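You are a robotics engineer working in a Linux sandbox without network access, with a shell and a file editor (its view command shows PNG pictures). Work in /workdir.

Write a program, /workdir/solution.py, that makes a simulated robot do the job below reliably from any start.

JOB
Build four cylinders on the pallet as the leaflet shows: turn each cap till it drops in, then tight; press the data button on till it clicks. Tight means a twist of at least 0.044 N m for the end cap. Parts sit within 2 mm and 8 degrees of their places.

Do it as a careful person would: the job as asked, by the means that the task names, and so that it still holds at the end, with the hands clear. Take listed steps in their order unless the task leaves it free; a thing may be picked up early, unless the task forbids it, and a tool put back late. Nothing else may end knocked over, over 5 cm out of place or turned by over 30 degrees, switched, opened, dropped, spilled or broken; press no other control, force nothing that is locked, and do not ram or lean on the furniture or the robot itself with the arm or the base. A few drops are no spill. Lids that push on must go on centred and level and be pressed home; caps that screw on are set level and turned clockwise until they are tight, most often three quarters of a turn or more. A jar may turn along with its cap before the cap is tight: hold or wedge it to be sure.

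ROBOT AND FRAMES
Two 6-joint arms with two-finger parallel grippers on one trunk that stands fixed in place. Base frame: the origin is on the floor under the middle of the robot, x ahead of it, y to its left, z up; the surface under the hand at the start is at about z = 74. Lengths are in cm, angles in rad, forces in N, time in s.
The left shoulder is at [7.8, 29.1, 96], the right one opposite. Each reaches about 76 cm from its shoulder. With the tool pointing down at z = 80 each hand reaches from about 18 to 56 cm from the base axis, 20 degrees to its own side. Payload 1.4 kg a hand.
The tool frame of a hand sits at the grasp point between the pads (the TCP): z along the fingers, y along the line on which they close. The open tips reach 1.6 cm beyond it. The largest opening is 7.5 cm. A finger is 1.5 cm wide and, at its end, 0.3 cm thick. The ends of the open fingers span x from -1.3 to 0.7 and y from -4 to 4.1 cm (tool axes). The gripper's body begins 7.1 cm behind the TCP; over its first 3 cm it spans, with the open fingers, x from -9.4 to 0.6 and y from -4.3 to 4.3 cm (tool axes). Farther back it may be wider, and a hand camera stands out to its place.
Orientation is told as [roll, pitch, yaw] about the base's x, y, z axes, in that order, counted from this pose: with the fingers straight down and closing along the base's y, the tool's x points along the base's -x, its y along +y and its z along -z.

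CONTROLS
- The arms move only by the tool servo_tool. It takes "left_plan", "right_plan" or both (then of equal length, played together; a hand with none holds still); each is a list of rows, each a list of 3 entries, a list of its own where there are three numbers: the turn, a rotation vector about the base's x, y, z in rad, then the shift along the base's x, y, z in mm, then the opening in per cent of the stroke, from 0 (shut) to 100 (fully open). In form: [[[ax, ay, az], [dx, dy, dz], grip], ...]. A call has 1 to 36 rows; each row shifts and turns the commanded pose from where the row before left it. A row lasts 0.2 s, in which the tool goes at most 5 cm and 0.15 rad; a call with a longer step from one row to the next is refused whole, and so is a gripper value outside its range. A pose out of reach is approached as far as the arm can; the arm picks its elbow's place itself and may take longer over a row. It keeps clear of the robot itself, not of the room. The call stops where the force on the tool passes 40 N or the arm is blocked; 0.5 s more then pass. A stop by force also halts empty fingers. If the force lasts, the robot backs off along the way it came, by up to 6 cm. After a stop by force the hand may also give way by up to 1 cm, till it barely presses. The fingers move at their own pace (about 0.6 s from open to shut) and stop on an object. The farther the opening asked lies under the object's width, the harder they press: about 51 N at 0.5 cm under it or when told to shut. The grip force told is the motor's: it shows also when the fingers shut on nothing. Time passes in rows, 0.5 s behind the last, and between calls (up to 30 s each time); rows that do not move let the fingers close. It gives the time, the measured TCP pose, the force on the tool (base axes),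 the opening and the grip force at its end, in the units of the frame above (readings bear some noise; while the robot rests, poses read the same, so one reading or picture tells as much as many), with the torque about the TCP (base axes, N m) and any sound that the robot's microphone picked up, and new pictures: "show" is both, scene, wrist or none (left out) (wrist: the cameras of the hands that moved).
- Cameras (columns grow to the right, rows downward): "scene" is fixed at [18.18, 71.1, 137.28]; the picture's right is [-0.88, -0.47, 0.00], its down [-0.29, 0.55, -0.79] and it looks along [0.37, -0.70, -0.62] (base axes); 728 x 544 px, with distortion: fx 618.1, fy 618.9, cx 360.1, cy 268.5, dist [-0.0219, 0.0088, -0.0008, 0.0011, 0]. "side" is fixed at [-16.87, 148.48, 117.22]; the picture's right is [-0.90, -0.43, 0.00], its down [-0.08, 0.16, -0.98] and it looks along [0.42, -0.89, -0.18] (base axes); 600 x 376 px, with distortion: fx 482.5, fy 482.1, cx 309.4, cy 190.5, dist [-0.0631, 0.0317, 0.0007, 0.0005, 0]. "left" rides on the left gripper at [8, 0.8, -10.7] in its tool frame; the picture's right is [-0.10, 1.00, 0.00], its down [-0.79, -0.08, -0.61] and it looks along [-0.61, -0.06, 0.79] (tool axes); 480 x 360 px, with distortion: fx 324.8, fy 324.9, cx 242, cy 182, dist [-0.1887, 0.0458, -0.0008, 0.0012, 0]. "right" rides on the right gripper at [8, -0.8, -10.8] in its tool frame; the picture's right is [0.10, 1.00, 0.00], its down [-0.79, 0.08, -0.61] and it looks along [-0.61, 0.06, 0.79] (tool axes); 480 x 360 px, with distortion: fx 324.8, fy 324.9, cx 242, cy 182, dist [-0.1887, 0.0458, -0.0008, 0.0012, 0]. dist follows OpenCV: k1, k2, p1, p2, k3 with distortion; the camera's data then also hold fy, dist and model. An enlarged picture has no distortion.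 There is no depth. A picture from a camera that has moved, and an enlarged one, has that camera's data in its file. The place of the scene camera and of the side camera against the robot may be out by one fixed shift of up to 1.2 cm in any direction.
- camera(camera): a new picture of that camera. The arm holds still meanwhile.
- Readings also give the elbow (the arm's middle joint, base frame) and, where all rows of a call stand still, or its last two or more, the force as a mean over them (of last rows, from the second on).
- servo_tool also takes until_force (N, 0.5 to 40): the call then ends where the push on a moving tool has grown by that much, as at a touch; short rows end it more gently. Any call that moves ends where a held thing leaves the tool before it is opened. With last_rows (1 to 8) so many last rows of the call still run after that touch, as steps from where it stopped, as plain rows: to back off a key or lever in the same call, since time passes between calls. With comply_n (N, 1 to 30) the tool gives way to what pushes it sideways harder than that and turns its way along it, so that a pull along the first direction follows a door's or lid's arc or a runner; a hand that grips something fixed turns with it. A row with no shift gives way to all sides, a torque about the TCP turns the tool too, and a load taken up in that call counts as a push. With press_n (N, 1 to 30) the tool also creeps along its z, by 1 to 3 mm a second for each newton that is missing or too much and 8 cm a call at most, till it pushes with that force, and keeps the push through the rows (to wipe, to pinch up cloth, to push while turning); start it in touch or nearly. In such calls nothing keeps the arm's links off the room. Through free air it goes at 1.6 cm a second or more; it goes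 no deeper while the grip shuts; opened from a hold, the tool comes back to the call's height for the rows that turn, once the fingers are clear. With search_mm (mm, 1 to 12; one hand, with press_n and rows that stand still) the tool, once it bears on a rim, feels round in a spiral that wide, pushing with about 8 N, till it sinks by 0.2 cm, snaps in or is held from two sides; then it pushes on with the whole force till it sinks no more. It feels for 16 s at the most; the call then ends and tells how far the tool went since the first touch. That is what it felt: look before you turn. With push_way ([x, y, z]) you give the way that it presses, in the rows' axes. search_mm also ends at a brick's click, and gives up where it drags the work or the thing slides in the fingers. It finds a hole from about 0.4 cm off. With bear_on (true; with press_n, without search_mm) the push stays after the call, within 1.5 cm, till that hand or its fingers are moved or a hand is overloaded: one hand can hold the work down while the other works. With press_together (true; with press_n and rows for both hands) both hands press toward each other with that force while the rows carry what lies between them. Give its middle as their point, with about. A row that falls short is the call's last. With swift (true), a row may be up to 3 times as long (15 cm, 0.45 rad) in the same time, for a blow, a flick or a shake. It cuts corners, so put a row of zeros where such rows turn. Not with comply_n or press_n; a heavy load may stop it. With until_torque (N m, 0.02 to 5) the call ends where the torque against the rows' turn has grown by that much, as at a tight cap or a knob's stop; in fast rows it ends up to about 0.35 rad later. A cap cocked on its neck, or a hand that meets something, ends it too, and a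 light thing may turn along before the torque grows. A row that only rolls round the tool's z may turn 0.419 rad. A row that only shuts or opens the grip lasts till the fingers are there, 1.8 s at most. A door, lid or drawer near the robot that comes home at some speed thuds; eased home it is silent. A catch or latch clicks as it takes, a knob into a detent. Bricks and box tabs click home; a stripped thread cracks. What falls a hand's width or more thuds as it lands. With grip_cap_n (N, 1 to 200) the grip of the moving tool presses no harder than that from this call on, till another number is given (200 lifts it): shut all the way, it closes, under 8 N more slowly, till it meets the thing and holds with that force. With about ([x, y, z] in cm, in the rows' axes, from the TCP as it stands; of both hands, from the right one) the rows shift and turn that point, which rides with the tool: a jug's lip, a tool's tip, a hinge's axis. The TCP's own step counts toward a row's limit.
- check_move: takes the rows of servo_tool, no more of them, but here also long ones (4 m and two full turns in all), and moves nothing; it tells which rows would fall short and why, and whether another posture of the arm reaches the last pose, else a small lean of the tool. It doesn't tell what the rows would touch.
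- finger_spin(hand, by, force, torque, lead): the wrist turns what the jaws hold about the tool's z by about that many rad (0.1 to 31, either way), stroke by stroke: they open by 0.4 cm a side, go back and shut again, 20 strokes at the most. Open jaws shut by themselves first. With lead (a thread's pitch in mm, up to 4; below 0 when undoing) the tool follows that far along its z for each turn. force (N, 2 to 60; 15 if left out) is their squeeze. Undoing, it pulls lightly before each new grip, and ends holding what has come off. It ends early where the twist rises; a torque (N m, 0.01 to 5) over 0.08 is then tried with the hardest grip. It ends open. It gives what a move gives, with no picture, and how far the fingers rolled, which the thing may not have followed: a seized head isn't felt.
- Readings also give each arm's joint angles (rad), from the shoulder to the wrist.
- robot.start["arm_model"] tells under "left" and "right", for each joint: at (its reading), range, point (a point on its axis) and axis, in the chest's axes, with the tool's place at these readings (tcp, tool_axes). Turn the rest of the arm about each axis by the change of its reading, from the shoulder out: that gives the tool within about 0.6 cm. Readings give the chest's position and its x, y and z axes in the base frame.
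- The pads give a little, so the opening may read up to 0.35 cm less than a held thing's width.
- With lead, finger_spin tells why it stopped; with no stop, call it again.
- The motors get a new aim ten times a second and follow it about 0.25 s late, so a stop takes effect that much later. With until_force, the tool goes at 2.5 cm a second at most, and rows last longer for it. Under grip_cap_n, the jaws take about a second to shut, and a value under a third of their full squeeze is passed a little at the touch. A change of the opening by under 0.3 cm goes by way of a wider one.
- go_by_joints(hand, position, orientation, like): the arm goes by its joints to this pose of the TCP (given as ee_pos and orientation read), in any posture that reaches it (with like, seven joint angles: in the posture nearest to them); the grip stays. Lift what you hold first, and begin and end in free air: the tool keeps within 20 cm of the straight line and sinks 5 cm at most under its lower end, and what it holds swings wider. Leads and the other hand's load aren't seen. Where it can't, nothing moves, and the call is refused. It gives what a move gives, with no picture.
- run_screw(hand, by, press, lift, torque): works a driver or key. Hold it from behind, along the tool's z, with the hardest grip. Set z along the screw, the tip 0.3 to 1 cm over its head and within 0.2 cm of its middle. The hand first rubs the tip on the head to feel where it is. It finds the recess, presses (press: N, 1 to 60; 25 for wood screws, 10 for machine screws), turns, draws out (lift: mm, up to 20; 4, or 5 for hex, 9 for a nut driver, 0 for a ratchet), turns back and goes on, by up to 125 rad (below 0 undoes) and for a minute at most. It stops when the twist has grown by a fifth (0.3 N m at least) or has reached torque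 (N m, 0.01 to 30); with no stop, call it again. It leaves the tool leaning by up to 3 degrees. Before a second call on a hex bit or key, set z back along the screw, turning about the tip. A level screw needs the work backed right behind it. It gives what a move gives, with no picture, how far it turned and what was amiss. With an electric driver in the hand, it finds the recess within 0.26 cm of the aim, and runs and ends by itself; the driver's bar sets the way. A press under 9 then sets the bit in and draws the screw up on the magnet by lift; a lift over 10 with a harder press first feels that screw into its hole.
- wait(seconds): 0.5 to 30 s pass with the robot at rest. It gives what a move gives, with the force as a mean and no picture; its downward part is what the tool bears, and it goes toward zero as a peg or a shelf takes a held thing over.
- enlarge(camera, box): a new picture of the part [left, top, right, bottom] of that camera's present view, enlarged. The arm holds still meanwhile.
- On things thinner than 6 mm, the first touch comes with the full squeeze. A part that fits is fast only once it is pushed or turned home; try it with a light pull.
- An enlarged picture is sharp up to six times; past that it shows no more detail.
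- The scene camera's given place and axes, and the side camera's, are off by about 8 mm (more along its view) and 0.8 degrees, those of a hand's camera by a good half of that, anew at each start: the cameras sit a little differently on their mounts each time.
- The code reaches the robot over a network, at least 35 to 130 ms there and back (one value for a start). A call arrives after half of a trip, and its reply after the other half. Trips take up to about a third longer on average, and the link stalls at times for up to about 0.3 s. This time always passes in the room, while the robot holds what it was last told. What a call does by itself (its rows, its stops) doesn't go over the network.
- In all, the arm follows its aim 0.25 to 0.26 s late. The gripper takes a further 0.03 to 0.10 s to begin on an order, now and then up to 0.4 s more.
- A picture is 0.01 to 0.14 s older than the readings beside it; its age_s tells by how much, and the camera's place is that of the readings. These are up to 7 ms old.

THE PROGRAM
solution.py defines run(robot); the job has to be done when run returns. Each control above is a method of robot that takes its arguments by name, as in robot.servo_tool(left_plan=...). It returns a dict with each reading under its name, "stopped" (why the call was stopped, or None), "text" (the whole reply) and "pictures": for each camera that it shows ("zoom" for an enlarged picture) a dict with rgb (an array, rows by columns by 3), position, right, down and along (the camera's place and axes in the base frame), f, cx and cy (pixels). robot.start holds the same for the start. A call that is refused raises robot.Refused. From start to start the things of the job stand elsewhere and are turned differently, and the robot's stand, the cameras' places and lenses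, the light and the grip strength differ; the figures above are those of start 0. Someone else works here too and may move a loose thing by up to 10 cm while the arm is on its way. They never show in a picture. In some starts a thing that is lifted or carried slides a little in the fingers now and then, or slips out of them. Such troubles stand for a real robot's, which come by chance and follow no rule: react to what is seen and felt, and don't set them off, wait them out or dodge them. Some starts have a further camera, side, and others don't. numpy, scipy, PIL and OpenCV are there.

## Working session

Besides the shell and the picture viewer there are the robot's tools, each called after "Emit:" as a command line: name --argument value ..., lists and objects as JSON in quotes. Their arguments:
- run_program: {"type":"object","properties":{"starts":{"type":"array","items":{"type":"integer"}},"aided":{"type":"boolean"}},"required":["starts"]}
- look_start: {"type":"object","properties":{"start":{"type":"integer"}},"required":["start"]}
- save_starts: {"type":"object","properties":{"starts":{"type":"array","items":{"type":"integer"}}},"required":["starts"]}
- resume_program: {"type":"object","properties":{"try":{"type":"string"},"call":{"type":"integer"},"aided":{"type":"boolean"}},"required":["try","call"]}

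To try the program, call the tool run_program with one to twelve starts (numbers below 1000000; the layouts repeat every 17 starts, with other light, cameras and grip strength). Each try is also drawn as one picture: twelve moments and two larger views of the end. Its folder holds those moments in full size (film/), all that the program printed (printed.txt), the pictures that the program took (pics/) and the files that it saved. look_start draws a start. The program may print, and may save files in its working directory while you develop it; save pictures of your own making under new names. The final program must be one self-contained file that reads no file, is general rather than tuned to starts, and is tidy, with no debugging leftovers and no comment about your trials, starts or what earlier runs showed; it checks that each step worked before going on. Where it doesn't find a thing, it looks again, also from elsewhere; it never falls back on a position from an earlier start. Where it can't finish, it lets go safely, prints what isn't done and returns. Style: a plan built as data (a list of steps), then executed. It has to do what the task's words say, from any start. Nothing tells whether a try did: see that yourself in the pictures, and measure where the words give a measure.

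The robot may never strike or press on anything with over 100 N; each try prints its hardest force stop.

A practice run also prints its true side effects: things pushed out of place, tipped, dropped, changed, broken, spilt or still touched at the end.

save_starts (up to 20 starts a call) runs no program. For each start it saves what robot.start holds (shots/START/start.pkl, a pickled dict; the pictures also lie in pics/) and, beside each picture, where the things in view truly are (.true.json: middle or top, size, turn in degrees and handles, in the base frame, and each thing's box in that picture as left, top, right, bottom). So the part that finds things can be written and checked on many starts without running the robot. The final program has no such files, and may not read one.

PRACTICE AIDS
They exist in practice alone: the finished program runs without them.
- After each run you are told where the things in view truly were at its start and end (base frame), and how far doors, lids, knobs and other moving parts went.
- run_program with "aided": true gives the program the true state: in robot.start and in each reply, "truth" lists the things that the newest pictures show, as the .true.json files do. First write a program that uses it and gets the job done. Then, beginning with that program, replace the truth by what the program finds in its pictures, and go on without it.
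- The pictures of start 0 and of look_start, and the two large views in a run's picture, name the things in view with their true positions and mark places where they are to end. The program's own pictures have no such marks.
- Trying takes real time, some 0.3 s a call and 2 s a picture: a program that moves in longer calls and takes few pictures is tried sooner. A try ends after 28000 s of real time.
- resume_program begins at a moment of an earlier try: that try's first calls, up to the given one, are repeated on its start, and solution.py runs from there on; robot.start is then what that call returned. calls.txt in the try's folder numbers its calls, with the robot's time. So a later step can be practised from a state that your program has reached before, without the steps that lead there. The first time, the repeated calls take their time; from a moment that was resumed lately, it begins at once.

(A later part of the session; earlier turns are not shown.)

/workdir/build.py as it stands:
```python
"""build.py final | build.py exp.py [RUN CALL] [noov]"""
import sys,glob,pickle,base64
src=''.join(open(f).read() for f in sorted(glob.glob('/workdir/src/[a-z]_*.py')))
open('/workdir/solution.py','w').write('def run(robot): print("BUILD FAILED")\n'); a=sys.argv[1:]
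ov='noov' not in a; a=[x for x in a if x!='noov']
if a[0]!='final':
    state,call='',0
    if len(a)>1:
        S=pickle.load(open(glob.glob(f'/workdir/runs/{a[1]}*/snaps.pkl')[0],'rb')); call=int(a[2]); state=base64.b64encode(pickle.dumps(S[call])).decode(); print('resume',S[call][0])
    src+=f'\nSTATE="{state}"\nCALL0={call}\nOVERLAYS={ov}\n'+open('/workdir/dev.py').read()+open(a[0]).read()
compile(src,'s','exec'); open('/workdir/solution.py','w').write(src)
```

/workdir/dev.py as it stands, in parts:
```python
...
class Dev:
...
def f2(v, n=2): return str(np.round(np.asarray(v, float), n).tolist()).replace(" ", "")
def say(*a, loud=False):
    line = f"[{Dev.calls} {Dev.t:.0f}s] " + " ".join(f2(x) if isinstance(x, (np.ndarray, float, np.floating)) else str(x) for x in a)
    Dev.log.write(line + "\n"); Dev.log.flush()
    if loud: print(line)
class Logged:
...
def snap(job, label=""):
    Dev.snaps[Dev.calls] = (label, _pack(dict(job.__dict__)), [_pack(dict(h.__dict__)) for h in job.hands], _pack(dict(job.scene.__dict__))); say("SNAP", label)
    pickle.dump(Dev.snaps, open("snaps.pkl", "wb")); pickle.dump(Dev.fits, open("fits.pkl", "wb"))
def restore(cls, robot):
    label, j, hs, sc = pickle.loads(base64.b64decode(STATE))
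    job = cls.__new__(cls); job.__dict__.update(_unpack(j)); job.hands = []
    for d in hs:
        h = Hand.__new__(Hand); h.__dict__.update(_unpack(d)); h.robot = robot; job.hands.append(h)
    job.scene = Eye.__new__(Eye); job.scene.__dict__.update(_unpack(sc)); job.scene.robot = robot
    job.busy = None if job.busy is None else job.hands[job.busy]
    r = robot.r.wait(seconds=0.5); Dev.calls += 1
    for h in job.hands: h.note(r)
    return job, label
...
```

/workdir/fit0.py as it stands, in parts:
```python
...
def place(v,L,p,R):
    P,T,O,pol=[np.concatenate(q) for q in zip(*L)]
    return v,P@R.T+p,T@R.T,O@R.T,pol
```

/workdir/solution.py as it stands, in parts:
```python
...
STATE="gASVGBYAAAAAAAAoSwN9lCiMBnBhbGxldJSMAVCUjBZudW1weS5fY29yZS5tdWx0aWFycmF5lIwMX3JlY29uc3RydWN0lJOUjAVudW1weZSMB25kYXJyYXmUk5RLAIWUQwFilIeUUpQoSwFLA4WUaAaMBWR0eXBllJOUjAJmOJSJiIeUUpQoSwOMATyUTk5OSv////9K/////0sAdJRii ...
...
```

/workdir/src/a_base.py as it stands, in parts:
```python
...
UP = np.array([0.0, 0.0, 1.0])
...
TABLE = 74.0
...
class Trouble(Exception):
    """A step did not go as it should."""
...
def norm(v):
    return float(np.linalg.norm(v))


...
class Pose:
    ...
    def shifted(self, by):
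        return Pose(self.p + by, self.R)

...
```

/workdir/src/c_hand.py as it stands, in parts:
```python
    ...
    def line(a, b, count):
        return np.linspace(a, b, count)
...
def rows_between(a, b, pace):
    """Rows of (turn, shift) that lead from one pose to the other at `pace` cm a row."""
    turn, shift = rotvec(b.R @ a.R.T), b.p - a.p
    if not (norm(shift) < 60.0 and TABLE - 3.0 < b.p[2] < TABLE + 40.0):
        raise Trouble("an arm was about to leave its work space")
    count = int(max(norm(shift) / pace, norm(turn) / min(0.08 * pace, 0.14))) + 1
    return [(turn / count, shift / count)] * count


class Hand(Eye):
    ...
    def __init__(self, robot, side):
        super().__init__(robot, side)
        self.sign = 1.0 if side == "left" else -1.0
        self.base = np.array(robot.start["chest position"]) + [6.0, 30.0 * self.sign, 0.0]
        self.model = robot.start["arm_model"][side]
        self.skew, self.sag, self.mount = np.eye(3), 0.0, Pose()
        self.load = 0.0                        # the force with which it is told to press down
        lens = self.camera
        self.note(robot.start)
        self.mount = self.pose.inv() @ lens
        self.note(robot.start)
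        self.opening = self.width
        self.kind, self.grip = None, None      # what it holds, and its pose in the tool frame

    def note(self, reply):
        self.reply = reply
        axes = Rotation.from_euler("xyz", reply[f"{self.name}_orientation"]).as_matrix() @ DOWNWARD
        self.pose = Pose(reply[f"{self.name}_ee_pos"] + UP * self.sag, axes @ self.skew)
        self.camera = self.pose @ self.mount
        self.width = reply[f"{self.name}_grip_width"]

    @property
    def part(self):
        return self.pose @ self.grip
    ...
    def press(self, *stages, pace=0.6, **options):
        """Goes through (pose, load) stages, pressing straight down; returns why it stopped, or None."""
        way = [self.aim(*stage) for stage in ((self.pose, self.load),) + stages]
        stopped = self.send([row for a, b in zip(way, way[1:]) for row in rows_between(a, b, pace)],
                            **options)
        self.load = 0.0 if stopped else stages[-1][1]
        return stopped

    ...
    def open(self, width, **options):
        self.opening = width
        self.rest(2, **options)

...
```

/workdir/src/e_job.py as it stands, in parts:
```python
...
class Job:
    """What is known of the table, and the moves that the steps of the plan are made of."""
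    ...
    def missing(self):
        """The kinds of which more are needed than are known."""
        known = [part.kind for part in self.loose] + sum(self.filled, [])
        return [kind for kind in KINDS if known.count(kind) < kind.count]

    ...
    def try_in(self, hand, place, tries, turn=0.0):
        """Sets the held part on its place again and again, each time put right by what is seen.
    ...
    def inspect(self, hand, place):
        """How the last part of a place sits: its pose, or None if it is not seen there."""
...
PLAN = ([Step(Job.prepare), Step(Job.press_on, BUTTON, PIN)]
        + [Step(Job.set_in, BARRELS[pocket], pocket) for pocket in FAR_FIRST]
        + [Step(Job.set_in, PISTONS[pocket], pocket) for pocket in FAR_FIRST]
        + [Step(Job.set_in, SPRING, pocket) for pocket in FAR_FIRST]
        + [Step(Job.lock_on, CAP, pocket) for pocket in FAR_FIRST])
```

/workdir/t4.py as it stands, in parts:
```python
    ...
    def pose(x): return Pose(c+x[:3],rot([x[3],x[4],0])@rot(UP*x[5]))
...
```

```bash
cd /workdir; cat src/e_job.py
```

```text
# ----------------------------------------------------------------------------------------- job

# Poses of the left hand as Hand.polar gives them; those of the right hand are their mirror images.
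PARK = (19.0, 0.55, 100.0, -0.25, 0.19)
LOOKOUTS = ((24.0, -0.45, 100.0, 0.0, 0.3), (24.0, -0.7, 101.0, 0.0, -0.05),
            (20.0, 0.0, 101.0, 0.0, 0.0), (38.0, -0.3, 99.0, 0.0, 0.3), (38.0, -0.8, 97.0, 0.0, 0.15))
TIGHT = 0.044                              # N m


class Job:
    """What is known of the table, and the moves that the steps of the plan are made of."""

    def __init__(self, robot):
        self.hands = [Hand(robot, side) for side in ("left", "right")]
        self.scene = Eye(robot, "scene")
        self.pallet = None
        self.filled = [[] for _ in range(PIN + 1)]     # the kinds that sit at each place
        self.loose = []
        self.stands = []                               # wherever a part has stood on the table
        self.mirages = []                              # sightings that a closer look did not bear out
        self.busy = None                               # the hand that is not parked

    # ---- finding things

    def missing(self):
        """The kinds of which more are needed than are known."""
        known = [part.kind for part in self.loose] + sum(self.filled, [])
        return [kind for kind in KINDS if known.count(kind) < kind.count]

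    def viewpoints(self):
        """Yields cameras, each after it has got a new view of the table."""
        self.take_over(None)
        yield self.scene
        for lookout in LOOKOUTS:
            for hand in self.hands:
                self.take_over(hand)
                hand.travel(hand.mirrored(*lookout), STROKE)
                yield hand

    def survey(self, enough):
        """Looks for the pallet and the missing parts from one viewpoint after another."""
        for eye in self.viewpoints():
            self.find_pallet(eye, WORK_AREA if self.pallet is None else around(self.pallet.p, 16.0))
            if self.pallet is not None:
                self.scan(eye)
                if enough():
                    return

    def find_pallet(self, eye, area):
        facing = heading(0.0) if self.pallet is None else self.pallet.R[:, 0]
        match = eye.find_pallet(eye.look(), self.filled, area, facing)
        if match.good():
            self.pallet = eye.level(match.pose, PLATE)
        return match.good()

    def scan(self, eye):
        """Goes over the camera's view piece by piece and notes the missing parts that it shows."""
        tried = []
        area = [(max(WORK_AREA[0][0], self.pallet.p[0] - 32.0), self.pallet.p[0] + 27.0),
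                (self.pallet.p[1] - 48.0, self.pallet.p[1] + 48.0)]
        for middle in itertools.product((0.5, 0.2, 0.8), repeat=2):
            shot = eye.enlarge(eye.size * middle, 0.4 * eye.size[0])
            for kind in self.missing():
                for place in candidates(shot, kind, area):
                    if any(other is kind and norm(place - seen) < 1.5 for other, seen in tried):
                        continue
                    tried.append((kind, place))
                    match = None if self.is_known(kind, place) else eye.examine(shot, kind, place, 1.0)
                    if match and not self.is_known(kind, match.pose.p):
                        self.note(kind, eye.grounded(match.pose.p))
            if not self.missing():
                break

    def is_known(self, kind, place):
        """Whether a sighting is on the pallet, at a known part, or has twice proved false."""
        on_pallet = (np.abs((self.pallet.inv() @ place)[:2]) < PLATE_HALF).all()
        known = any(norm((part.place - place)[:2]) < (3.2 if part.kind is kind else 2.0) for part in self.loose)
        return on_pallet or known or sum(other is kind and norm((seen - place)[:2]) < 3.2
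                                         for other, seen in self.mirages) > 1

    def note(self, kind, place):
        self.loose.append(Loose(kind, place))
        self.stands.append(place)
        return self.loose[-1]

    def spot(self, place, height):
        """The point at this height over the plate in the middle of a pocket, or on the pin."""
        return self.pallet @ np.r_[(POCKETS + ((0.0, 0.0),))[place], height]

    def track_pallet(self, hand):
        """Fits the pallet anew in the view of a hand that has moved only a little."""
        shot = hand.look()
        match = fit_pallet([shot], self.filled, self.pallet, [0.5, 0.5, 0.5, 0.02, 0.02, 0.02], 0.35,
                           hand.solids())
        if not match.good(0.6):
            match = max(match, hand.find_pallet(shot, self.filled, around(self.pallet.p, 4.0),
                                                self.pallet.R[:, 0]), key=lambda m: m.quality)
        if not match.good(0.5):
            raise Trouble("the pallet is not where it was")
        self.pallet = hand.level(match.pose, PLATE)

    def sight(self, hand, place):
        """Looks at a place and at the held part; returns the place's middle at the plate's height."""
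        self.track_pallet(hand)
        middle = self.spot(place, 0.0)
        shot = hand.look(middle + UP * (hand.kind.mouth + 0.5), 7.5 + max(0.0, hand.part.p[2] - PLATE - 3.0))
        hand.check_hold(shot)
        if self.filled[place]:
            base = Pose(self.spot(place, -POCKET_DEPTH))
            match = fit_part(shot, self.filled[place][0], base, [0.08, 0.08, 0.03, 0.005, 0.005, 1.0], 0.15,
                             hand.solids() + [drum(self.pallet, 20.0, -3.0, 0.0)])
            if match.good(0.6):
                middle[:2] = match.pose.p[:2]
        return middle

    # ---- carrying

    def take_over(self, hand):
        """Makes this hand the one that works; the other is parked."""
        if self.busy not in (None, hand):
            self.busy.travel(self.busy.mirrored(*PARK))
        self.busy = hand

    def room(self):
        return Room(self.pallet, self.filled, self.loose)

    def choose(self, kind, place):
        """The part for this place and its carries, leaving the other places parts that suit them."""
        if not any(part.kind is kind for part in self.loose):
            self.survey(lambda: any(part.kind is kind for part in self.loose))
        parts = [part for part in self.loose if part.kind is kind]
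        if not parts:
            raise Trouble(f"no {kind.name} was found")
        room = self.room()
        places = [place] + [step.place for step in PLAN if step.kind is kind and step.place != place
                            and kind not in self.filled[step.place]]
        ends = [self.spot(other, kind.seat) for other in places[:len(parts)]]
        costs = [[min([way.cost for way in room.carries(self.hands, kind, part.place, end)] + [4.0])
                  for part in parts] for end in ends]
        part = parts[linear_sum_assignment(costs)[1][0]]
        routes = [[way] for way in room.carries(self.hands, kind, part.place, ends[0])[:1]]
        if not routes or routes[0][0].cost > 2.0:
            for spot in room.free_spots(self.stands, (part.place + ends[0]) / 2):
                routes += [[first, second] for first in room.carries(self.hands, kind, part.place, spot)[:1]
                           for second in room.carries(self.hands, kind, spot, ends[0])[:1]]
        if not routes:
            raise Trouble(f"no way was found to carry the {kind.name}")
        return part, min(routes, key=lambda route: route[-1].cost + 0.3 * route[0].cost + 0.8 * len(route))

    def fetch(self, kind, place):
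        """Ends with a part of this kind held above the place; returns the carry that got it there."""
        part, route = self.choose(kind, place)
        for way in route:
            self.pick(way, part)
            if way is not route[-1]:
                part = self.set_down(way.hand, way.to, way.put, way.lean)
        self.bring(way.hand, place, way.put, way.lean)
        return way

    def pick(self, way, part):
        hand, kind = way.hand, part.kind
        self.take_over(hand)
        self.loose.remove(part)
        hand.travel(backed_off(grasp_pose(kind, part.place, way.take, way.lean), HOVER), kind.width + GAPE)
        seen = hand.find_part(kind, part.place)
        if seen is None:
            self.mirages.append((kind, part.place))
            raise Trouble(f"the {kind.name} is not where it was seen")
        hand.grasp(kind, seen, way.take, way.lean)

    def set_down(self, hand, spot, yaw, lean):
        """Stands the held part on the table and notes it there."""
        kind = hand.kind
        hand.travel(backed_off(grasp_pose(kind, spot, yaw, lean), HOVER))
        hand.check_hold()
        for height in (1.2, -0.3):
            hand.move(hand.placing(spot + UP * height), pace=1.0)
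        place = np.r_[hand.part.p[:2], TABLE]
        hand.release()
        hand.move(backed_off(hand.pose, HOVER), pace=1.5)
        seen = hand.find_part(kind, place)
        if seen is None:
            raise Trouble(f"the {kind.name} was lost in setting it down")
        return self.note(kind, seen.p)

    def bring(self, hand, place, yaw, lean):
        """Takes the held part to well above its place, wherever the pallet now stands."""
        for _ in range(3):
            was = self.spot(place, 0.0)
            hand.travel(grasp_pose(hand.kind, was + UP * max(hand.kind.mouth + 2.0, 3.6), yaw, lean))
            if not self.find_pallet(hand, around(self.pallet.p, 14.0)):
                raise Trouble("the pallet is not where it was")
            if norm(self.spot(place, 0.0) - was) < 3.0:
                return

    # ---- fitting

    def try_in(self, hand, place, tries, turn=0.0):
        """Sets the held part on its place again and again, each time put right by what is seen.

        Returns whether it has gone in; if not, it is left clear of the rim.
        """
        kind, above, below = hand.kind, 1.3, 0.55
        middle = self.sight(hand, place)
        goal = middle + UP * (kind.mouth + 0.6)
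        hand.dip(hand.placing(goal).turned(rot(UP * turn), goal), 0.9, 0.9)
        middle = self.sight(hand, place)
        rise = middle[2] + kind.mouth + above - hand.part.p[2]
        say("hover", kind.name, hand.part.p - middle - UP * kind.mouth, np.degrees(hand.part.axis[:2]))
        for _ in range(tries):
            hand.dip(hand.placing(np.r_[middle[:2], hand.part.p[2]]), rise, above + below)
            rise = above + below
            middle = self.sight(hand, place)
            off = hand.part.p - middle - UP * kind.mouth
            say("peck", kind.name, off, np.degrees(hand.part.axis[:2]), tr(middle), loud=True)
            if off[2] < -0.25:
                return True
            if kind is CAP and norm(off[:2]) < 0.05:
                break
        hand.move(hand.pose.shifted(UP * (rise + 0.6)), pace=0.8)
        return False

    def let_go(self, hand, place):
        """Lowers the part that has gone in, opens the fingers and draws them away."""
        kind = hand.kind
        hand.move(hand.pose.shifted(UP * min(0.0, PLATE + kind.let_go - hand.part.p[2])), pace=0.4)
        hand.release()
        hand.move(hand.pose.shifted(UP * 3.0), pace=0.8)
        self.filled[place].append(kind)

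    def inspect(self, hand, place):
        """How the last part of a place sits: its pose, or None if it is not seen there."""
        kind = self.filled[place][-1]
        self.track_pallet(hand)
        home = Pose(self.spot(place, kind.seat))
        shot = hand.look(home @ (UP * kind.height), 7.0)
        solids = hand.solids() + [drum(self.pallet, 20.0, -3.0, 0.0)]
        if kind.width < 2.0:
            solids.append(drum(Pose(self.spot(place, 0.0)), 2.0, 0.0, 1.0))
        match = fit_part(shot, kind, home, [0.1, 0.1, 0.4, 0.04, 0.04, 1.0], 0.5, solids)
        say("inspect", kind.name, match.pose.p - home.p, np.degrees(match.pose.axis[:2]), match.quality, match.samples, tr(home.p), loud=True)
        return match.pose if match.good(0.5) else None

    def touch_pose(self, hand, place, yaw, lean):
        """Brings the fingertips over the middle of a place's top part; returns their pose on it."""
        kind, axes = self.filled[place][-1], tool_axes(yaw, lean)
        tips = axes @ [TIP_NEAR if lean > 0 else TIP_FAR, 0.0, TIP_Z + 0.05]
        top = self.spot(place, kind.seat + kind.height)
        for height in (1.6, 0.7):
            hand.dip(Pose(top + UP * height - tips, axes), 0.8, 0.8)
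            seen = self.inspect(hand, place)
            if seen is None:
                raise Trouble(f"the {kind.name} is not on its place")
            top = seen @ (UP * kind.height)
        return Pose(top - tips, axes), top

    def stroke(self, hand, place, lean, load, **options):
        """Presses both fingertips on the cap and turns them clockwise; returns why that stopped."""
        yaw = bearing(self.spot(place, 0.0) - hand.base) + 0.5
        touch, top = self.touch_pose(hand, place, yaw, lean)
        hand.press((touch.shifted(UP * 0.5), 0.0), (touch, 0.0), (touch, load))
        say("pressed", hand.pose.p - touch.p, hand.reply[hand.name + "_force"], loud=True)
        arc = [touch.turned(rot(-UP * angle), top) for angle in np.linspace(0.2, 1.0, 5)]
        stopped = hand.press(*((pose, load) for pose in arc), pace=0.9, **options)
        say("turned", np.degrees(yaw - yaw_and_lean(hand.pose.R)[0]), hand.pose.p - arc[-1].p, hand.reply[hand.name + "_force"], hand.reply[hand.name + "_wrist_torque"], tr(top), stopped, loud=True)
        hand.press((hand.pose, 0.0), (hand.pose.shifted(UP * 1.8), 0.0))
        return stopped

    # ---- the steps

    def prepare(self, step):
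        for hand in self.hands:
            hand.travel(hand.mirrored(*PARK))
            if not (hand.find_fingers() or hand.find_fingers()):
                print(f"the {hand.name} hand's fingers were not made out; its camera is taken as given")
        self.survey(lambda: not self.missing())
        if self.pallet is None:
            raise Trouble("the pallet was not found")

    def press_on(self, step):
        way = self.fetch(step.kind, step.place)
        hand = way.hand
        if not self.try_in(hand, step.place, 10):
            raise Trouble("the data button would not go on its pin")
        self.let_go(hand, step.place)
        hand.opening = 0.6
        for load in (10.0, 18.0, 28.0):
            touch, top = self.touch_pose(hand, step.place, way.put, way.lean)
            hand.press((touch.shifted(UP * 0.5), 0.0), (touch, 0.0), (touch, load))
            say("pressed", hand.pose.p - touch.p, hand.reply[hand.name + "_force"], extra(hand), loud=True)
            hand.press((hand.pose, 0.0), (hand.pose.shifted(UP * 1.8), 0.0))
        self.inspect(hand, step.place)

    def set_in(self, step):
        hand = self.fetch(step.kind, step.place).hand
        if not self.try_in(hand, step.place, 10):
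            raise Trouble(f"the {step.kind.name} would not go in")
        self.let_go(hand, step.place)
        self.inspect(hand, step.place)

    def lock_on(self, step):
        way = self.fetch(step.kind, step.place)
        hand = way.hand
        swings = np.r_[SWEEP, (SWEEP[:0:-1] + SWEEP[-2::-1]) / 2, SWEEP]
        if not any(self.try_in(hand, step.place, 3, turn) for turn in np.diff(swings, prepend=SWEEP[0])):
            raise Trouble("the end cap would not drop in")
        self.let_go(hand, step.place)
        hand.opening = 2.4
        for load in (7.0, 10.0):
            self.stroke(hand, step.place, way.lean, load)
        self.stroke(hand, step.place, way.lean, 14.0, until_torque=0.06)
        self.inspect(hand, step.place)


@dataclass(frozen=True)
class Step:
    action: object
    kind: Kind = None
    place: int = None

    def __str__(self):
        if self.kind is None:
            return "find the pallet and the parts"
        return f"{self.kind.name} on the pin" if self.place == PIN else f"{self.kind.name} at pocket {self.place + 1}"


BARRELS = (WIDE_BARREL, WIDE_BARREL, NARROW_BARREL, NARROW_BARREL)
PISTONS = (LARGE_PISTON, LARGE_PISTON, SMALL_PISTON, SMALL_PISTON)
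FAR_FIRST = (0, 2, 3, 1)
PLAN = ([Step(Job.prepare), Step(Job.press_on, BUTTON, PIN)]
        + [Step(Job.set_in, BARRELS[pocket], pocket) for pocket in FAR_FIRST]
        + [Step(Job.set_in, PISTONS[pocket], pocket) for pocket in FAR_FIRST]
        + [Step(Job.set_in, SPRING, pocket) for pocket in FAR_FIRST]
        + [Step(Job.lock_on, CAP, pocket) for pocket in FAR_FIRST])
```

View /workdir/start0/pics/000_scene.png

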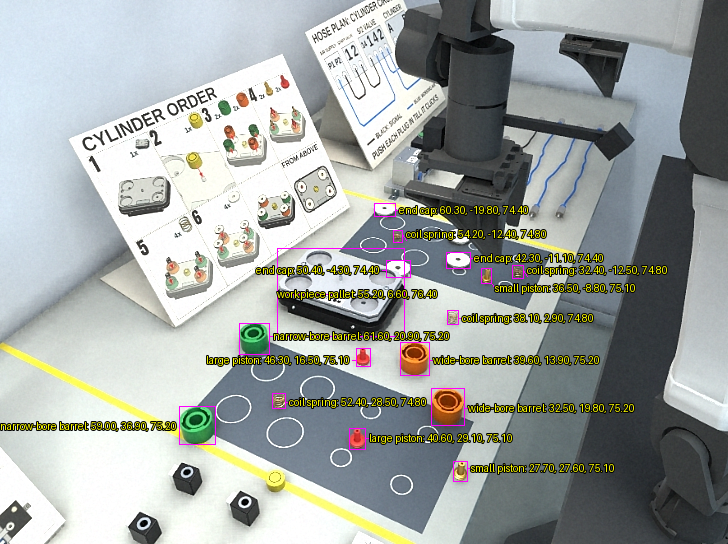

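```bash
cd /workdir; cat > y1.py <<'EOF'
LAST=6
def run(robot):
    robot=Logged(robot); Dev.most=1600; Dev.longest=3000
    job,first=restore(Job,robot) if STATE else (Job(robot),0)
    try:
        for n in range(first,LAST):
            snap(job,n); say('STEP',n,PLAN[n],loud=True); PLAN[n].action(job,PLAN[n])
            if n==0: say('pallet',job.pallet.p,[k.name for k in job.missing()],' '.join(f"{p.kind.name[:3]}{f2(p.place[:2],0)}" for p in job.loose),loud=True)
        snap(job,LAST)
    except Trouble as t: say('TROUBLE',t,loud=True); snap(job,n)
    finally: say('real',time.monotonic()-Dev.began,'cpu',time.process_time(),loud=True)
EOF
python3 build.py y1.py; ls runs | tail -3
```

```text
024_start1
025_start1
026_start1
```

Emit:
run_program --starts '[1]' --aided true

```text
start 1: the program ran to its end; ended at 71 s after 91 calls; force stops 0; side effects: none; picture: runs/027_start1/film.png
truly, at the start (base frame, cm): workpiece pallet middle [38.8, 2.5, 76.4], turned 180.0 degrees; wide-bore barrel middle [59.3, 31.4, 75.2], turned 114.0 degrees; large piston middle [27.4, 3.2, 75.1], turned -11.0 degrees; coil spring middle [41.3, -16.9, 74.8], turned -116.0 degrees; narrow-bore barrel middle [49.9, -1.1, 75.2], turned -154.0 degrees; small piston middle [31.2, 21.0, 75.1], turned -62.0 degrees; coil spring middle [24.6, 10.5, 74.8], turned -156.0 degrees; wide-bore barrel middle [39.2, 24.8, 75.2], turned 6.0 degrees; large piston middle [35.5, 16.1, 75.1], turned -171.0 degrees; coil spring middle [52.3, -24.5, 74.8], turned -53.0 degrees; narrow-bore barrel middle [31.3, 35.1, 75.2], turned 41.0 degrees; small piston middle [48.7, 14.5, 75.1], turned -66.0 degrees; coil spring middle [24.4, -4.3, 74.8], turned -3.0 degrees;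 end cap middle [41.7, -29.7, 74.4], turned 56.0 degrees; end cap middle [25.6, -10.3, 74.4], turned 16.0 degrees; end cap middle [27.9, -26.3, 74.4], turned 64.0 degrees
truly, at the end (base frame, cm): workpiece pallet middle [38.8, 2.5, 76.4], turned 180.0 degrees; wide-bore barrel middle [59.3, 31.4, 75.2], turned 114.0 degrees; large piston middle [27.4, 3.2, 75.1], turned -11.0 degrees; coil spring middle [41.3, -16.9, 74.8], turned -116.0 degrees; narrow-bore barrel middle [49.9, -1.1, 75.2], turned -154.0 degrees; small piston middle [31.2, 21.0, 75.1], turned -62.0 degrees; coil spring middle [24.6, 10.5, 74.8], turned -156.0 degrees; wide-bore barrel middle [39.2, 24.8, 75.2], turned 6.0 degrees; large piston middle [35.5, 16.1, 75.1], turned -171.0 degrees; coil spring middle [52.3, -24.5, 74.8], turned -53.0 degrees; narrow-bore barrel middle [31.3, 35.1, 75.2], turned 41.0 degrees; small piston middle [48.7, 14.5, 75.1], turned -66.0 degrees; coil spring middle [24.4, -4.3, 74.8], turned -3.0 degrees; end cap middle [41.7, -29.7, 74.4], turned 56.0 degrees; end cap middle [25.6, -10.3, 74.4], turned 16.0 degrees; end cap middle [27.9, -26.3, 74.4], turned 64.0 degrees
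[0 0s] STEP 0 find the pallet and the parts
[48 12s] pallet [38.67,2.12,78.12] [] wid[39.0,24.0] nar[50.0,-1.0] lar[27.0,3.0] lar[35.0,16.0] sma[31.0,20.0] sma[48.0,14.0] spr[25.0,10.0] spr[41.0,-17.0] end[41.0,-12.0] dat[19.0,-22.0] spr[24.0,-5.0] end[26.0,-11.0] end[28.0,-26.0] wid[59.0,31.0] spr[52.0,-24.0] end[42.0,-30.0] nar[31.0,34.0]
[48 12s] STEP 1 data button on the pin
[66 42s] peck data button [0.04,-0.0,-0.44] [0.22,0.15] 
[72 48s] inspect data button [0.02,0.03,0.1] [0.23,0.26] 0.98 55 
[75 50s] inspect data button [0.01,0.02,0.13] [0.09,0.09] 1.0 35 
[76 53s] pressed [0.24,-0.13,-0.55] [2.0, 0.9, 10.6] heard: snap
[80 57s] inspect data button [0.02,0.01,-0.03] [0.09,0.09] 1.0 36 
[83 59s] inspect data button [0.03,0.01,0.0] [0.07,-0.0] 1.0 41 
[84 63s] pressed [0.16,-0.12,-0.57] [0.8, 0.2, 18.0] 
[88 68s] inspect data button [0.03,0.01,-0.02] [0.08,0.04] 0.98 57 
[91 70s] inspect data button [0.05,0.01,-0.04] [-0.54,0.21] 1.0 37 
[91 70s] TROUBLE an arm was about to leave its work space
[91 70s] real 70.96 cpu 12.56
```

```bash
cd /workdir; sed -n '/STEP 1/,$p' runs/027_start1/log.txt | cut -c1-260; ls runs/027_start1 | tail -30 | tr '\n' ' '
```

```text
[48 12s] STEP 1 data button on the pin
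[49 27s]     r 11 d [-1.85,17.8,-18.85] w [0.08,0.58,0.34] -> [20.48,-22.19,81.36] F [-0.9,-0.3,2.3] T [-0.05,0.1,0.07] g 3.78 0.0  
[50 27s]   fit 50 data button [18.45,-22.07,74.37] moved [-0.08,0.0,0.37] tilt [0.6,-1.2] q 1.0 111
[50 27s]   level r q [0.321,0.382,0.0,2.255,0.881,1.468,0.258] skew [1.1,-0.53,0.45] sag -0.35 T
[51 28s]     r 3 d [-1.31,0.01,-3.22] w [0.02,0.02,-0.0] -> [19.07,-22.22,78.08] F [0.7,-1.2,1.0] T [-0.07,0.08,0.02] g 3.78 0.1  
[52 28s]   fit 52 data button [18.52,-22.13,73.97] moved [0.0,0.08,-0.03] tilt [0.3,-0.1] q 1.0 109
[52 28s]   level r q [0.321,0.478,0.0,2.325,0.737,1.442,0.257] skew [1.25,-0.86,0.52] sag -0.32 T
[53 29s]     r 2 d [-0.18,0.09,-1.49] w [0.01,0.0,0.01] -> [18.9,-22.18,76.54] F [0.1,0.4,1.8] T [-0.06,0.07,0.01] g 3.78 0.2  
[53 29s] grasp err [0.01,-0.05,-0.05]
[54 32s]     r 6 d [0.0,0.0,0.0] w [0.0,0.0,0.0] -> [18.81,-22.13,76.51] F [0.4,-0.3,0.4] T [-0.01,0.01,0.0] g 2.06 36.1 {'grip_cap_n': 40.0} 
[55 33s]     r 3 d [0.5,0.02,2.45] w [0.0,0.0,0.0] -> [19.21,-22.01,78.73] F [-0.2,-0.8,-3.2] T [0.02,-0.13,0.03] g 2.06 35.5  
[56 33s]   fit 56 data button [18.93,-22.03,76.18] moved [-0.01,-0.02,-0.04] tilt [0.1,0.2] q 0.99 92
[56 33s] grip [-0.35,-0.01,1.54] [0.39,0.01,-0.92] 2.06
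[57 38s]     r 23 d [19.76,23.98,5.58] w [-0.0,-0.0,-0.52] -> [38.96,1.89,84.53] F [-6.2,-3.8,-0.3] T [-0.03,-0.06,-0.03] g 2.06 36.1  
[58 38s]   fit 58 pallet [38.55,2.22,78.22] moved [-0.06,-0.01,0.1] yaw 3.72 tilt [0.1,0.5] q 1.0 263
[58 38s]   fit 58 pallet [38.55,2.22,78.22] moved [0.0,0.0,0.0] yaw 3.72 tilt [0.1,0.5] q 1.0 263
[58 38s]   fit 58 pallet [38.55,2.22,78.22] moved [-0.0,-0.0,0.0] yaw 3.72 tilt [0.1,0.5] q 1.0 263
[58 38s]   level r q [0.564,1.168,0.0,0.688,1.484,1.206,0.998] skew [0.78,-0.75,0.32] sag -0.42 P
[59 38s]   fit 59 pallet [38.57,2.28,78.12] moved [-0.0,0.0,0.0] yaw 3.71 tilt [0.0,0.0] q 1.0 263
[59 38s]   level r q [0.564,1.168,0.0,0.688,1.484,1.206,0.998] skew [0.73,-0.76,0.3] sag -0.42 P
[60 38s]   fit 60 data button [38.72,2.02,81.87] moved [-0.0,0.0,-0.01] tilt [-0.1,-0.2] q 0.99 92
[60 38s] grip [-0.36,-0.01,1.54] [0.39,0.01,-0.92] 2.06
[61 40s]     r 8 d [-0.15,0.27,-2.37] w [-0.0,0.0,-0.0] -> [38.92,2.04,82.44] F [-1.4,-1.5,0.9] T [-0.02,-0.02,0.0] g 2.06 35.9  
[62 40s]   fit 62 pallet [38.48,2.37,78.1] moved [-0.09,0.09,-0.02] yaw 3.92 tilt [-0.2,0.0] q 1.0 258
[62 40s]   level r q [0.567,1.19,0.0,0.724,1.426,1.208,1.002] skew [0.8,-0.61,0.33] sag -0.4 P
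[63 40s]   fit 63 data button [38.67,2.16,79.8] moved [-0.0,-0.0,-0.0] tilt [0.1,-0.0] q 1.0 92
[63 40s] grip [-0.36,-0.01,1.54] [0.39,0.01,-0.92] 2.06
[63 40s] hover data button [0.21,-0.21,0.9] [0.14,-0.05]
[64 42s]     r 6 d [-0.21,0.21,-1.45] w [-0.0,-0.0,-0.0] -> [38.77,2.29,81.05] F [-4.1,-2.5,1.3] T [-0.06,0.04,-0.01] g 2.06 35.8  
[65 42s]   fit 65 pallet [38.48,2.41,78.07] moved [0.02,0.04,-0.05] yaw 3.9 tilt [-0.0,0.0] q 1.0 251
[65 42s]   level r q [0.572,1.201,0.0,0.757,1.379,1.208,1.007] skew [0.79,-0.56,0.33] sag -0.35 P
[66 42s]   fit 66 data button [38.52,2.41,78.46] moved [-0.0,-0.0,0.0] tilt [0.2,0.2] q 0.99 92
[66 42s] grip [-0.36,-0.02,1.54] [0.39,0.01,-0.92] 2.06
[66 42s] peck data button [0.04,-0.0,-0.44] [0.22,0.15] 
[67 44s]     r 1 d [0.0,0.0,-0.34] w [0.0,0.0,0.0] -> [38.8,2.36,80.85] F [4.7,2.3,2.4] T [-0.11,-0.01,0.0] g 2.06 35.7  
[68 45s]     r 4 d [0.0,0.0,0.0] w [0.0,0.0,0.0] -> [38.68,2.3,80.67] F [0.3,0.1,0.5] T [-0.01,0.03,-0.01] g 3.07 0.1  
[69 46s]     r 4 d [0.0,0.0,3.0] w [0.0,0.0,0.0] -> [38.7,2.23,82.87] F [3.0,2.2,-1.3] T [0.01,-0.02,0.01] g 3.07 0.0  
[70 48s]     r 5 d [-0.18,0.16,0.3] w [-0.0,-0.0,0.0] -> [38.64,2.54,84.1] F [0.1,1.0,0.4] T [0.01,-0.02,0.01] g 0.66 0.1  
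[71 48s]   fit 71 pallet [38.42,2.44,78.19] moved [-0.07,0.03,0.07] yaw 4.04 tilt [0.1,0.0] q 1.0 268
[71 48s]   level r q [0.578,1.166,0.0,0.705,1.457,1.208,1.011] skew [0.74,-0.67,0.3] sag -0.41 P
[72 48s]   fit 72 data button [38.45,2.47,78.22] moved [0.02,0.03,0.1] tilt [0.2,0.3] q 0.98 55
[72 48s] inspect data button [0.02,0.03,0.1] [0.23,0.26] 0.98 55 
[73 50s]     r 7 d [-0.15,-0.08,-1.66] w [-0.01,0.01,-0.0] -> [38.43,2.41,82.31] F [-6.1,-4.0,-0.4] T [0.02,-0.06,-0.05] g 0.66 0.1  
[74 50s]   fit 74 pallet [38.5,2.39,78.11] moved [0.08,-0.05,-0.01] yaw 3.93 tilt [-0.0,0.0] q 1.0 259
[74 50s]   level r q [0.578,1.192,0.0,0.731,1.426,1.208,1.012] skew [0.71,-0.62,0.29] sag -0.4 P
[75 50s]   fit 75 data button [38.51,2.42,78.25] moved [0.01,0.02,0.13] tilt [0.1,0.1] q 1.0 35
[75 50s] inspect data button [0.01,0.02,0.13] [0.09,0.09] 1.0 35 
[76 53s]     r 10 d [0.78,-1.28,-4.55] w [-0.08,-0.05,0.02] -> [38.79,2.27,81.2] F [2.0,0.9,10.6] T [-0.04,-0.1,0.01] g 0.66 0.1  heard: snap
[76 53s] pressed [0.24,-0.13,-0.55] [2.0, 0.9, 10.6] heard: snap
[77 55s]     r 10 d [-0.59,1.28,5.74] w [0.08,0.04,-0.02] -> [38.53,2.34,82.64] F [-0.1,-0.1,-0.2] T [0.0,-0.02,0.03] g 0.66 0.1  
[78 57s]     r 6 d [0.01,0.04,0.58] w [0.01,-0.0,-0.0] -> [38.54,2.53,83.92] F [-7.4,-5.0,0.5] T [-0.01,-0.12,0.02] g 0.66 0.0  
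[79 57s]   fit 79 pallet [38.44,2.45,78.11] moved [-0.06,0.05,-0.01] yaw 3.99 tilt [0.1,-0.1] q 1.0 265
[79 57s]   level r q [0.581,1.173,0.0,0.696,1.466,1.211,1.012] skew [0.72,-0.72,0.29] sag -0.39 P
[80 57s]   fit 80 data button [38.47,2.45,78.09] moved [0.02,0.01,-0.03] tilt [0.1,0.1] q 1.0 36
[80 57s] inspect data button [0.02,0.01,-0.03] [0.09,0.09] 1.0 36 
[81 59s]     r 7 d [-0.03,-0.1,-1.63] w [-0.0,0.01,-0.0] -> [38.59,2.42,82.51] F [3.1,1.6,1.0] T [-0.01,0.03,0.0] g 0.66 0.0  
[82 59s]   fit 82 pallet [38.57,2.38,78.13] moved [0.13,-0.06,0.01] yaw 3.91 tilt [-0.2,-0.0] q 1.0 261
[82 59s]   level r q [0.578,1.182,0.0,0.738,1.419,1.211,1.018] skew [0.82,-0.58,0.34] sag -0.41 P
[83 59s]   fit 83 data button [38.59,2.39,78.12] moved [0.03,0.01,0.0] tilt [0.1,-0.0] q 1.0 41
[83 59s] inspect data button [0.03,0.01,0.0] [0.07,-0.0] 1.0 41 
[84 63s]     r 15 d [1.12,-2.47,-7.96] w [-0.15,-0.08,0.04] -> [38.79,2.25,81.06] F [0.8,0.2,18.0] T [0.01,-0.06,0.02] g 0.67 0.0  
[84 63s] pressed [0.16,-0.12,-0.57] [0.8, 0.2, 18.0] 
[85 67s]     r 16 d [-1.02,2.42,8.84] w [0.15,0.08,-0.04] -> [38.55,2.37,82.8] F [-3.9,-2.4,-0.1] T [0.07,0.02,0.02] g 0.66 0.0  
[86 68s]     r 5 d [0.05,-0.01,0.43] w [0.0,-0.02,0.0] -> [38.69,2.32,83.62] F [-8.1,-4.3,0.3] T [0.05,-0.02,0.0] g 0.66 0.0  
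[87 68s]   fit 87 pallet [38.46,2.37,78.11] moved [-0.1,-0.0,-0.01] yaw 3.99 tilt [0.1,0.1] q 1.0 265
[87 68s]   level r q [0.576,1.18,0.0,0.696,1.463,1.215,1.009] skew [0.68,-0.65,0.27] sag -0.39 P
[88 68s]   fit 88 data button [38.51,2.39,78.1] moved [0.03,0.01,-0.02] tilt [0.1,0.0] q 0.98 57
[88 68s] inspect data button [0.03,0.01,-0.02] [0.08,0.04] 0.98 57 
[89 70s]     r 7 d [-0.14,0.05,-1.32] w [-0.0,0.01,-0.0] -> [38.52,2.38,82.56] F [3.1,1.0,0.4] T [-0.04,0.04,0.04] g 0.66 0.0  
[90 70s]   fit 90 pallet [38.54,2.4,78.14] moved [0.06,0.02,0.02] yaw 3.87 tilt [-0.1,-0.0] q 1.0 263
[90 70s]   level r q [0.579,1.168,0.0,0.759,1.405,1.215,1.011] skew [0.74,-0.56,0.3] sag -0.41 P
[91 70s]   fit 91 data button [38.58,2.41,78.08] moved [0.05,0.01,-0.04] tilt [-0.5,0.2] q 1.0 37
[91 70s] inspect data button [0.05,0.01,-0.04] [-0.54,0.21] 1.0 37 
[91 70s] TROUBLE an arm was about to leave its work space
[91 70s] SNAP 1
[91 70s] real 70.96 cpu 12.56
o044_spring.jpg o045_spring.jpg o046_end_cap.jpg o048_narrow-bore_barrel.jpg o050_data_button.jpg o052_data_button.jpg o056_data_button.jpg o058_pallet.jpg o059_pallet.jpg o060_data_button.jpg o062_pallet.jpg o063_data_button.jpg o065_pallet.jpg o066_data_button.jpg o071_pallet.jpg o072_data_button.jpg o074_pallet.jpg o075_data_button.jpg o079_pallet.jpg o080_data_button.jpg o082_pallet.jpg o083_data_button.jpg o087_pallet.jpg o088_data_button.jpg o090_pallet.jpg o091_data_button.jpg pics printed.txt snaps.pkl solution.py 
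```

```bash
cd /workdir; python3 - <<'EOF'
import re
p='src/c_hand.py'; s=open(p).read()
s=s.replace('''    if not (norm(shift) < 60.0 and TABLE - 3.0 < b.p[2] < TABLE + 40.0):''','''    if not (norm(shift) < 60.0 and TABLE - 12.0 < b.p[2] < TABLE + 40.0):''')
s=s.replace('''        self.width = reply[f"{self.name}_grip_width"]
''','''        self.width = reply[f"{self.name}_grip_width"]
        sounds = " ".join(line for line in reply["text"].splitlines() if line.startswith("heard"))
        self.clicked = self.clicked or "click" in sounds or "snap" in sounds
''')
s=s.replace('''        self.load = 0.0                        # the force with which it is told to press down
''','''        self.load = 0.0                        # the force with which it is told to press down
        self.clicked = False                   # whether a click was heard as it moved
''')
open(p,'w').write(s)
p='src/e_job.py'; s=open(p).read()
s=s.replace('''        hand = way.hand
        if not self.try_in(hand, step.place, 10):
            raise Trouble("the data button''','''        hand, hand.clicked = way.hand, False
        if not self.try_in(hand, step.place, 10):
            raise Trouble("the data button''')
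s=s.replace('''hand, hand.clicked = way.hand, False''','''hand = way.hand
        hand.clicked = False''')
s=s.replace('''            hand.press((hand.pose, 0.0), (hand.pose.shifted(UP * 1.8), 0.0))
        self.inspect(hand, step.place)

    def set_in''','''            say(list(hand.reply), loud=True)
            hand.press((hand.pose, 0.0), (hand.pose.shifted(UP * 1.8), 0.0))
            if hand.clicked:
                break
        self.inspect(hand, step.place)

    def set_in''')
open(p,'w').write(s)
EOF
sed -i 's/^LAST=.*/LAST=10/' y1.py
sed -i 's/h.__dict__.update(_unpack(d)); h.robot = robot;/h.clicked = False; h.__dict__.update(_unpack(d)); h.robot = robot;/' dev.py
python3 build.py y1.py 027 48
```

```text
resume 1
```

Emit:
resume_program --try "027_start1" --call 48 --aided true

```text
start 1: the program ran to its end; ended at 154 s after 111 calls; force stops 0; side effects: wj barrel is still touched; picture: runs/028_start1/film.png
truly, at the start (base frame, cm): workpiece pallet middle [38.8, 2.5, 76.4], turned 180.0 degrees; wide-bore barrel middle [59.3, 31.4, 75.2], turned 114.0 degrees; large piston middle [27.4, 3.2, 75.1], turned -11.0 degrees; coil spring middle [41.3, -16.9, 74.8], turned -116.0 degrees; narrow-bore barrel middle [49.9, -1.1, 75.2], turned -154.0 degrees; small piston middle [31.2, 21.0, 75.1], turned -62.0 degrees; coil spring middle [24.6, 10.5, 74.8], turned -156.0 degrees; wide-bore barrel middle [39.2, 24.8, 75.2], turned 6.0 degrees; large piston middle [35.5, 16.1, 75.1], turned -171.0 degrees; coil spring middle [52.3, -24.5, 74.8], turned -53.0 degrees; narrow-bore barrel middle [31.3, 35.1, 75.2], turned 41.0 degrees; small piston middle [48.7, 14.5, 75.1], turned -66.0 degrees; coil spring middle [24.4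, -4.3, 74.8], turned -3.0 degrees; end cap middle [41.7, -29.7, 74.4], turned 56.0 degrees; end cap middle [25.6, -10.3, 74.4], turned 16.0 degrees; end cap middle [27.9, -26.3, 74.4], turned 64.0 degrees
truly, at the end (base frame, cm): workpiece pallet middle [38.8, 2.5, 76.4], turned 180.0 degrees; wide-bore barrel middle [59.3, 31.4, 75.2], turned 114.0 degrees; large piston middle [27.4, 3.2, 75.1], turned -11.0 degrees; coil spring middle [41.3, -16.9, 74.8], turned -116.0 degrees; narrow-bore barrel middle [42.1, -3.1, 78.7], turned 166.0 degrees; small piston middle [31.2, 21.0, 75.1], turned -62.0 degrees; coil spring middle [24.6, 10.5, 74.8], turned -156.0 degrees; wide-bore barrel middle [42.1, 8.0, 78.7], turned -16.0 degrees; large piston middle [35.5, 16.1, 75.1], turned -171.0 degrees; coil spring middle [52.3, -24.5, 74.8], turned -53.0 degrees; narrow-bore barrel middle [36.0, 8.7, 83.4], turned -21.0 degrees; small piston middle [48.7, 14.5, 75.1], turned -66.0 degrees; coil spring middle [24.4, -4.3, 74.8], turned -3.0 degrees; end cap middle [41.7, -29.7, 74.4], turned 56.0 degrees; end cap middle [25.6, -10.3, 74.4], turned 16.0 degrees; end cap middle [27.9, -26.3, 74.4], turned 64.0 degrees
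[49 0s] STEP 1 data button on the pin
[67 44s] peck data button [0.16,-0.06,-0.17] [-0.32,-0.29] 
[70 46s] peck data button [-0.01,0.04,-0.36] [0.25,0.04] 
[76 52s] inspect data button [0.06,-0.0,0.11] [0.05,0.18] 0.98 54 
[79 54s] inspect data button [0.05,-0.01,0.13] [0.06,0.1] 1.0 40 
[80 56s] pressed [0.22,0.05,-0.53] [-7.5, -3.5, 9.1] heard: snap
[80 56s] ['stopped', 'text', 't', 'left_ee_pos', 'left_orientation', 'left_force', 'left_wrist_torque', 'left_grip_width', 'left_grasp_force', 'left_joint angles', 'left_elbow', 'right_ee_pos', 'right_orientation', 'right_force', 'right_wrist_torque', 'right_grip_width', 'right_grasp_force', 'right_joint angles', 'right_elbow', "right joints allow a turn about the tool's z of", 'chest position', 'chest axes', 'heard', 'truth', 'pictures']
[83 59s] inspect data button [-0.03,-0.02,-0.05] [0.16,-0.3] 1.0 33 
[83 59s] STEP 2 wide-bore barrel at pocket 1
[102 86s] peck wide-bore barrel [0.19,-0.13,-0.01] [-0.2,-0.02] barrel z79.5 y-16 t0
[105 88s] peck wide-bore barrel [-0.11,0.01,0.02] [0.03,-0.18] barrel z79.4 y-16 t0
[108 90s] peck wide-bore barrel [0.03,-0.09,0.0] [-0.31,0.08] barrel z79.4 y-16 t0
[111 93s] peck wide-bore barrel [-0.08,0.02,-0.36] [0.4,-0.2] barrel z79.0 y-16 t0
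[116 97s] inspect wide-bore barrel [-0.1,0.04,0.11] [0.19,-0.3] 0.9 144 barrel z78.7 y-16 t0
[116 97s] STEP 3 narrow-bore barrel at pocket 3
[136 126s] peck narrow-bore barrel [0.25,0.17,0.02] [-0.4,-0.32] barrel z79.5 y166 t0
[139 129s] peck narrow-bore barrel [-0.04,-0.06,-0.28] [0.44,0.23] barrel z79.1 y166 t1
[144 133s] inspect narrow-bore barrel [-0.01,-0.06,0.06] [-0.0,-0.3] 0.88 140 barrel z78.7 y166 t0
[144 133s] STEP 4 narrow-bore barrel at pocket 4
[159 152s] TROUBLE the pallet is not where it was
[159 152s] real 104.98 cpu 9.65
```

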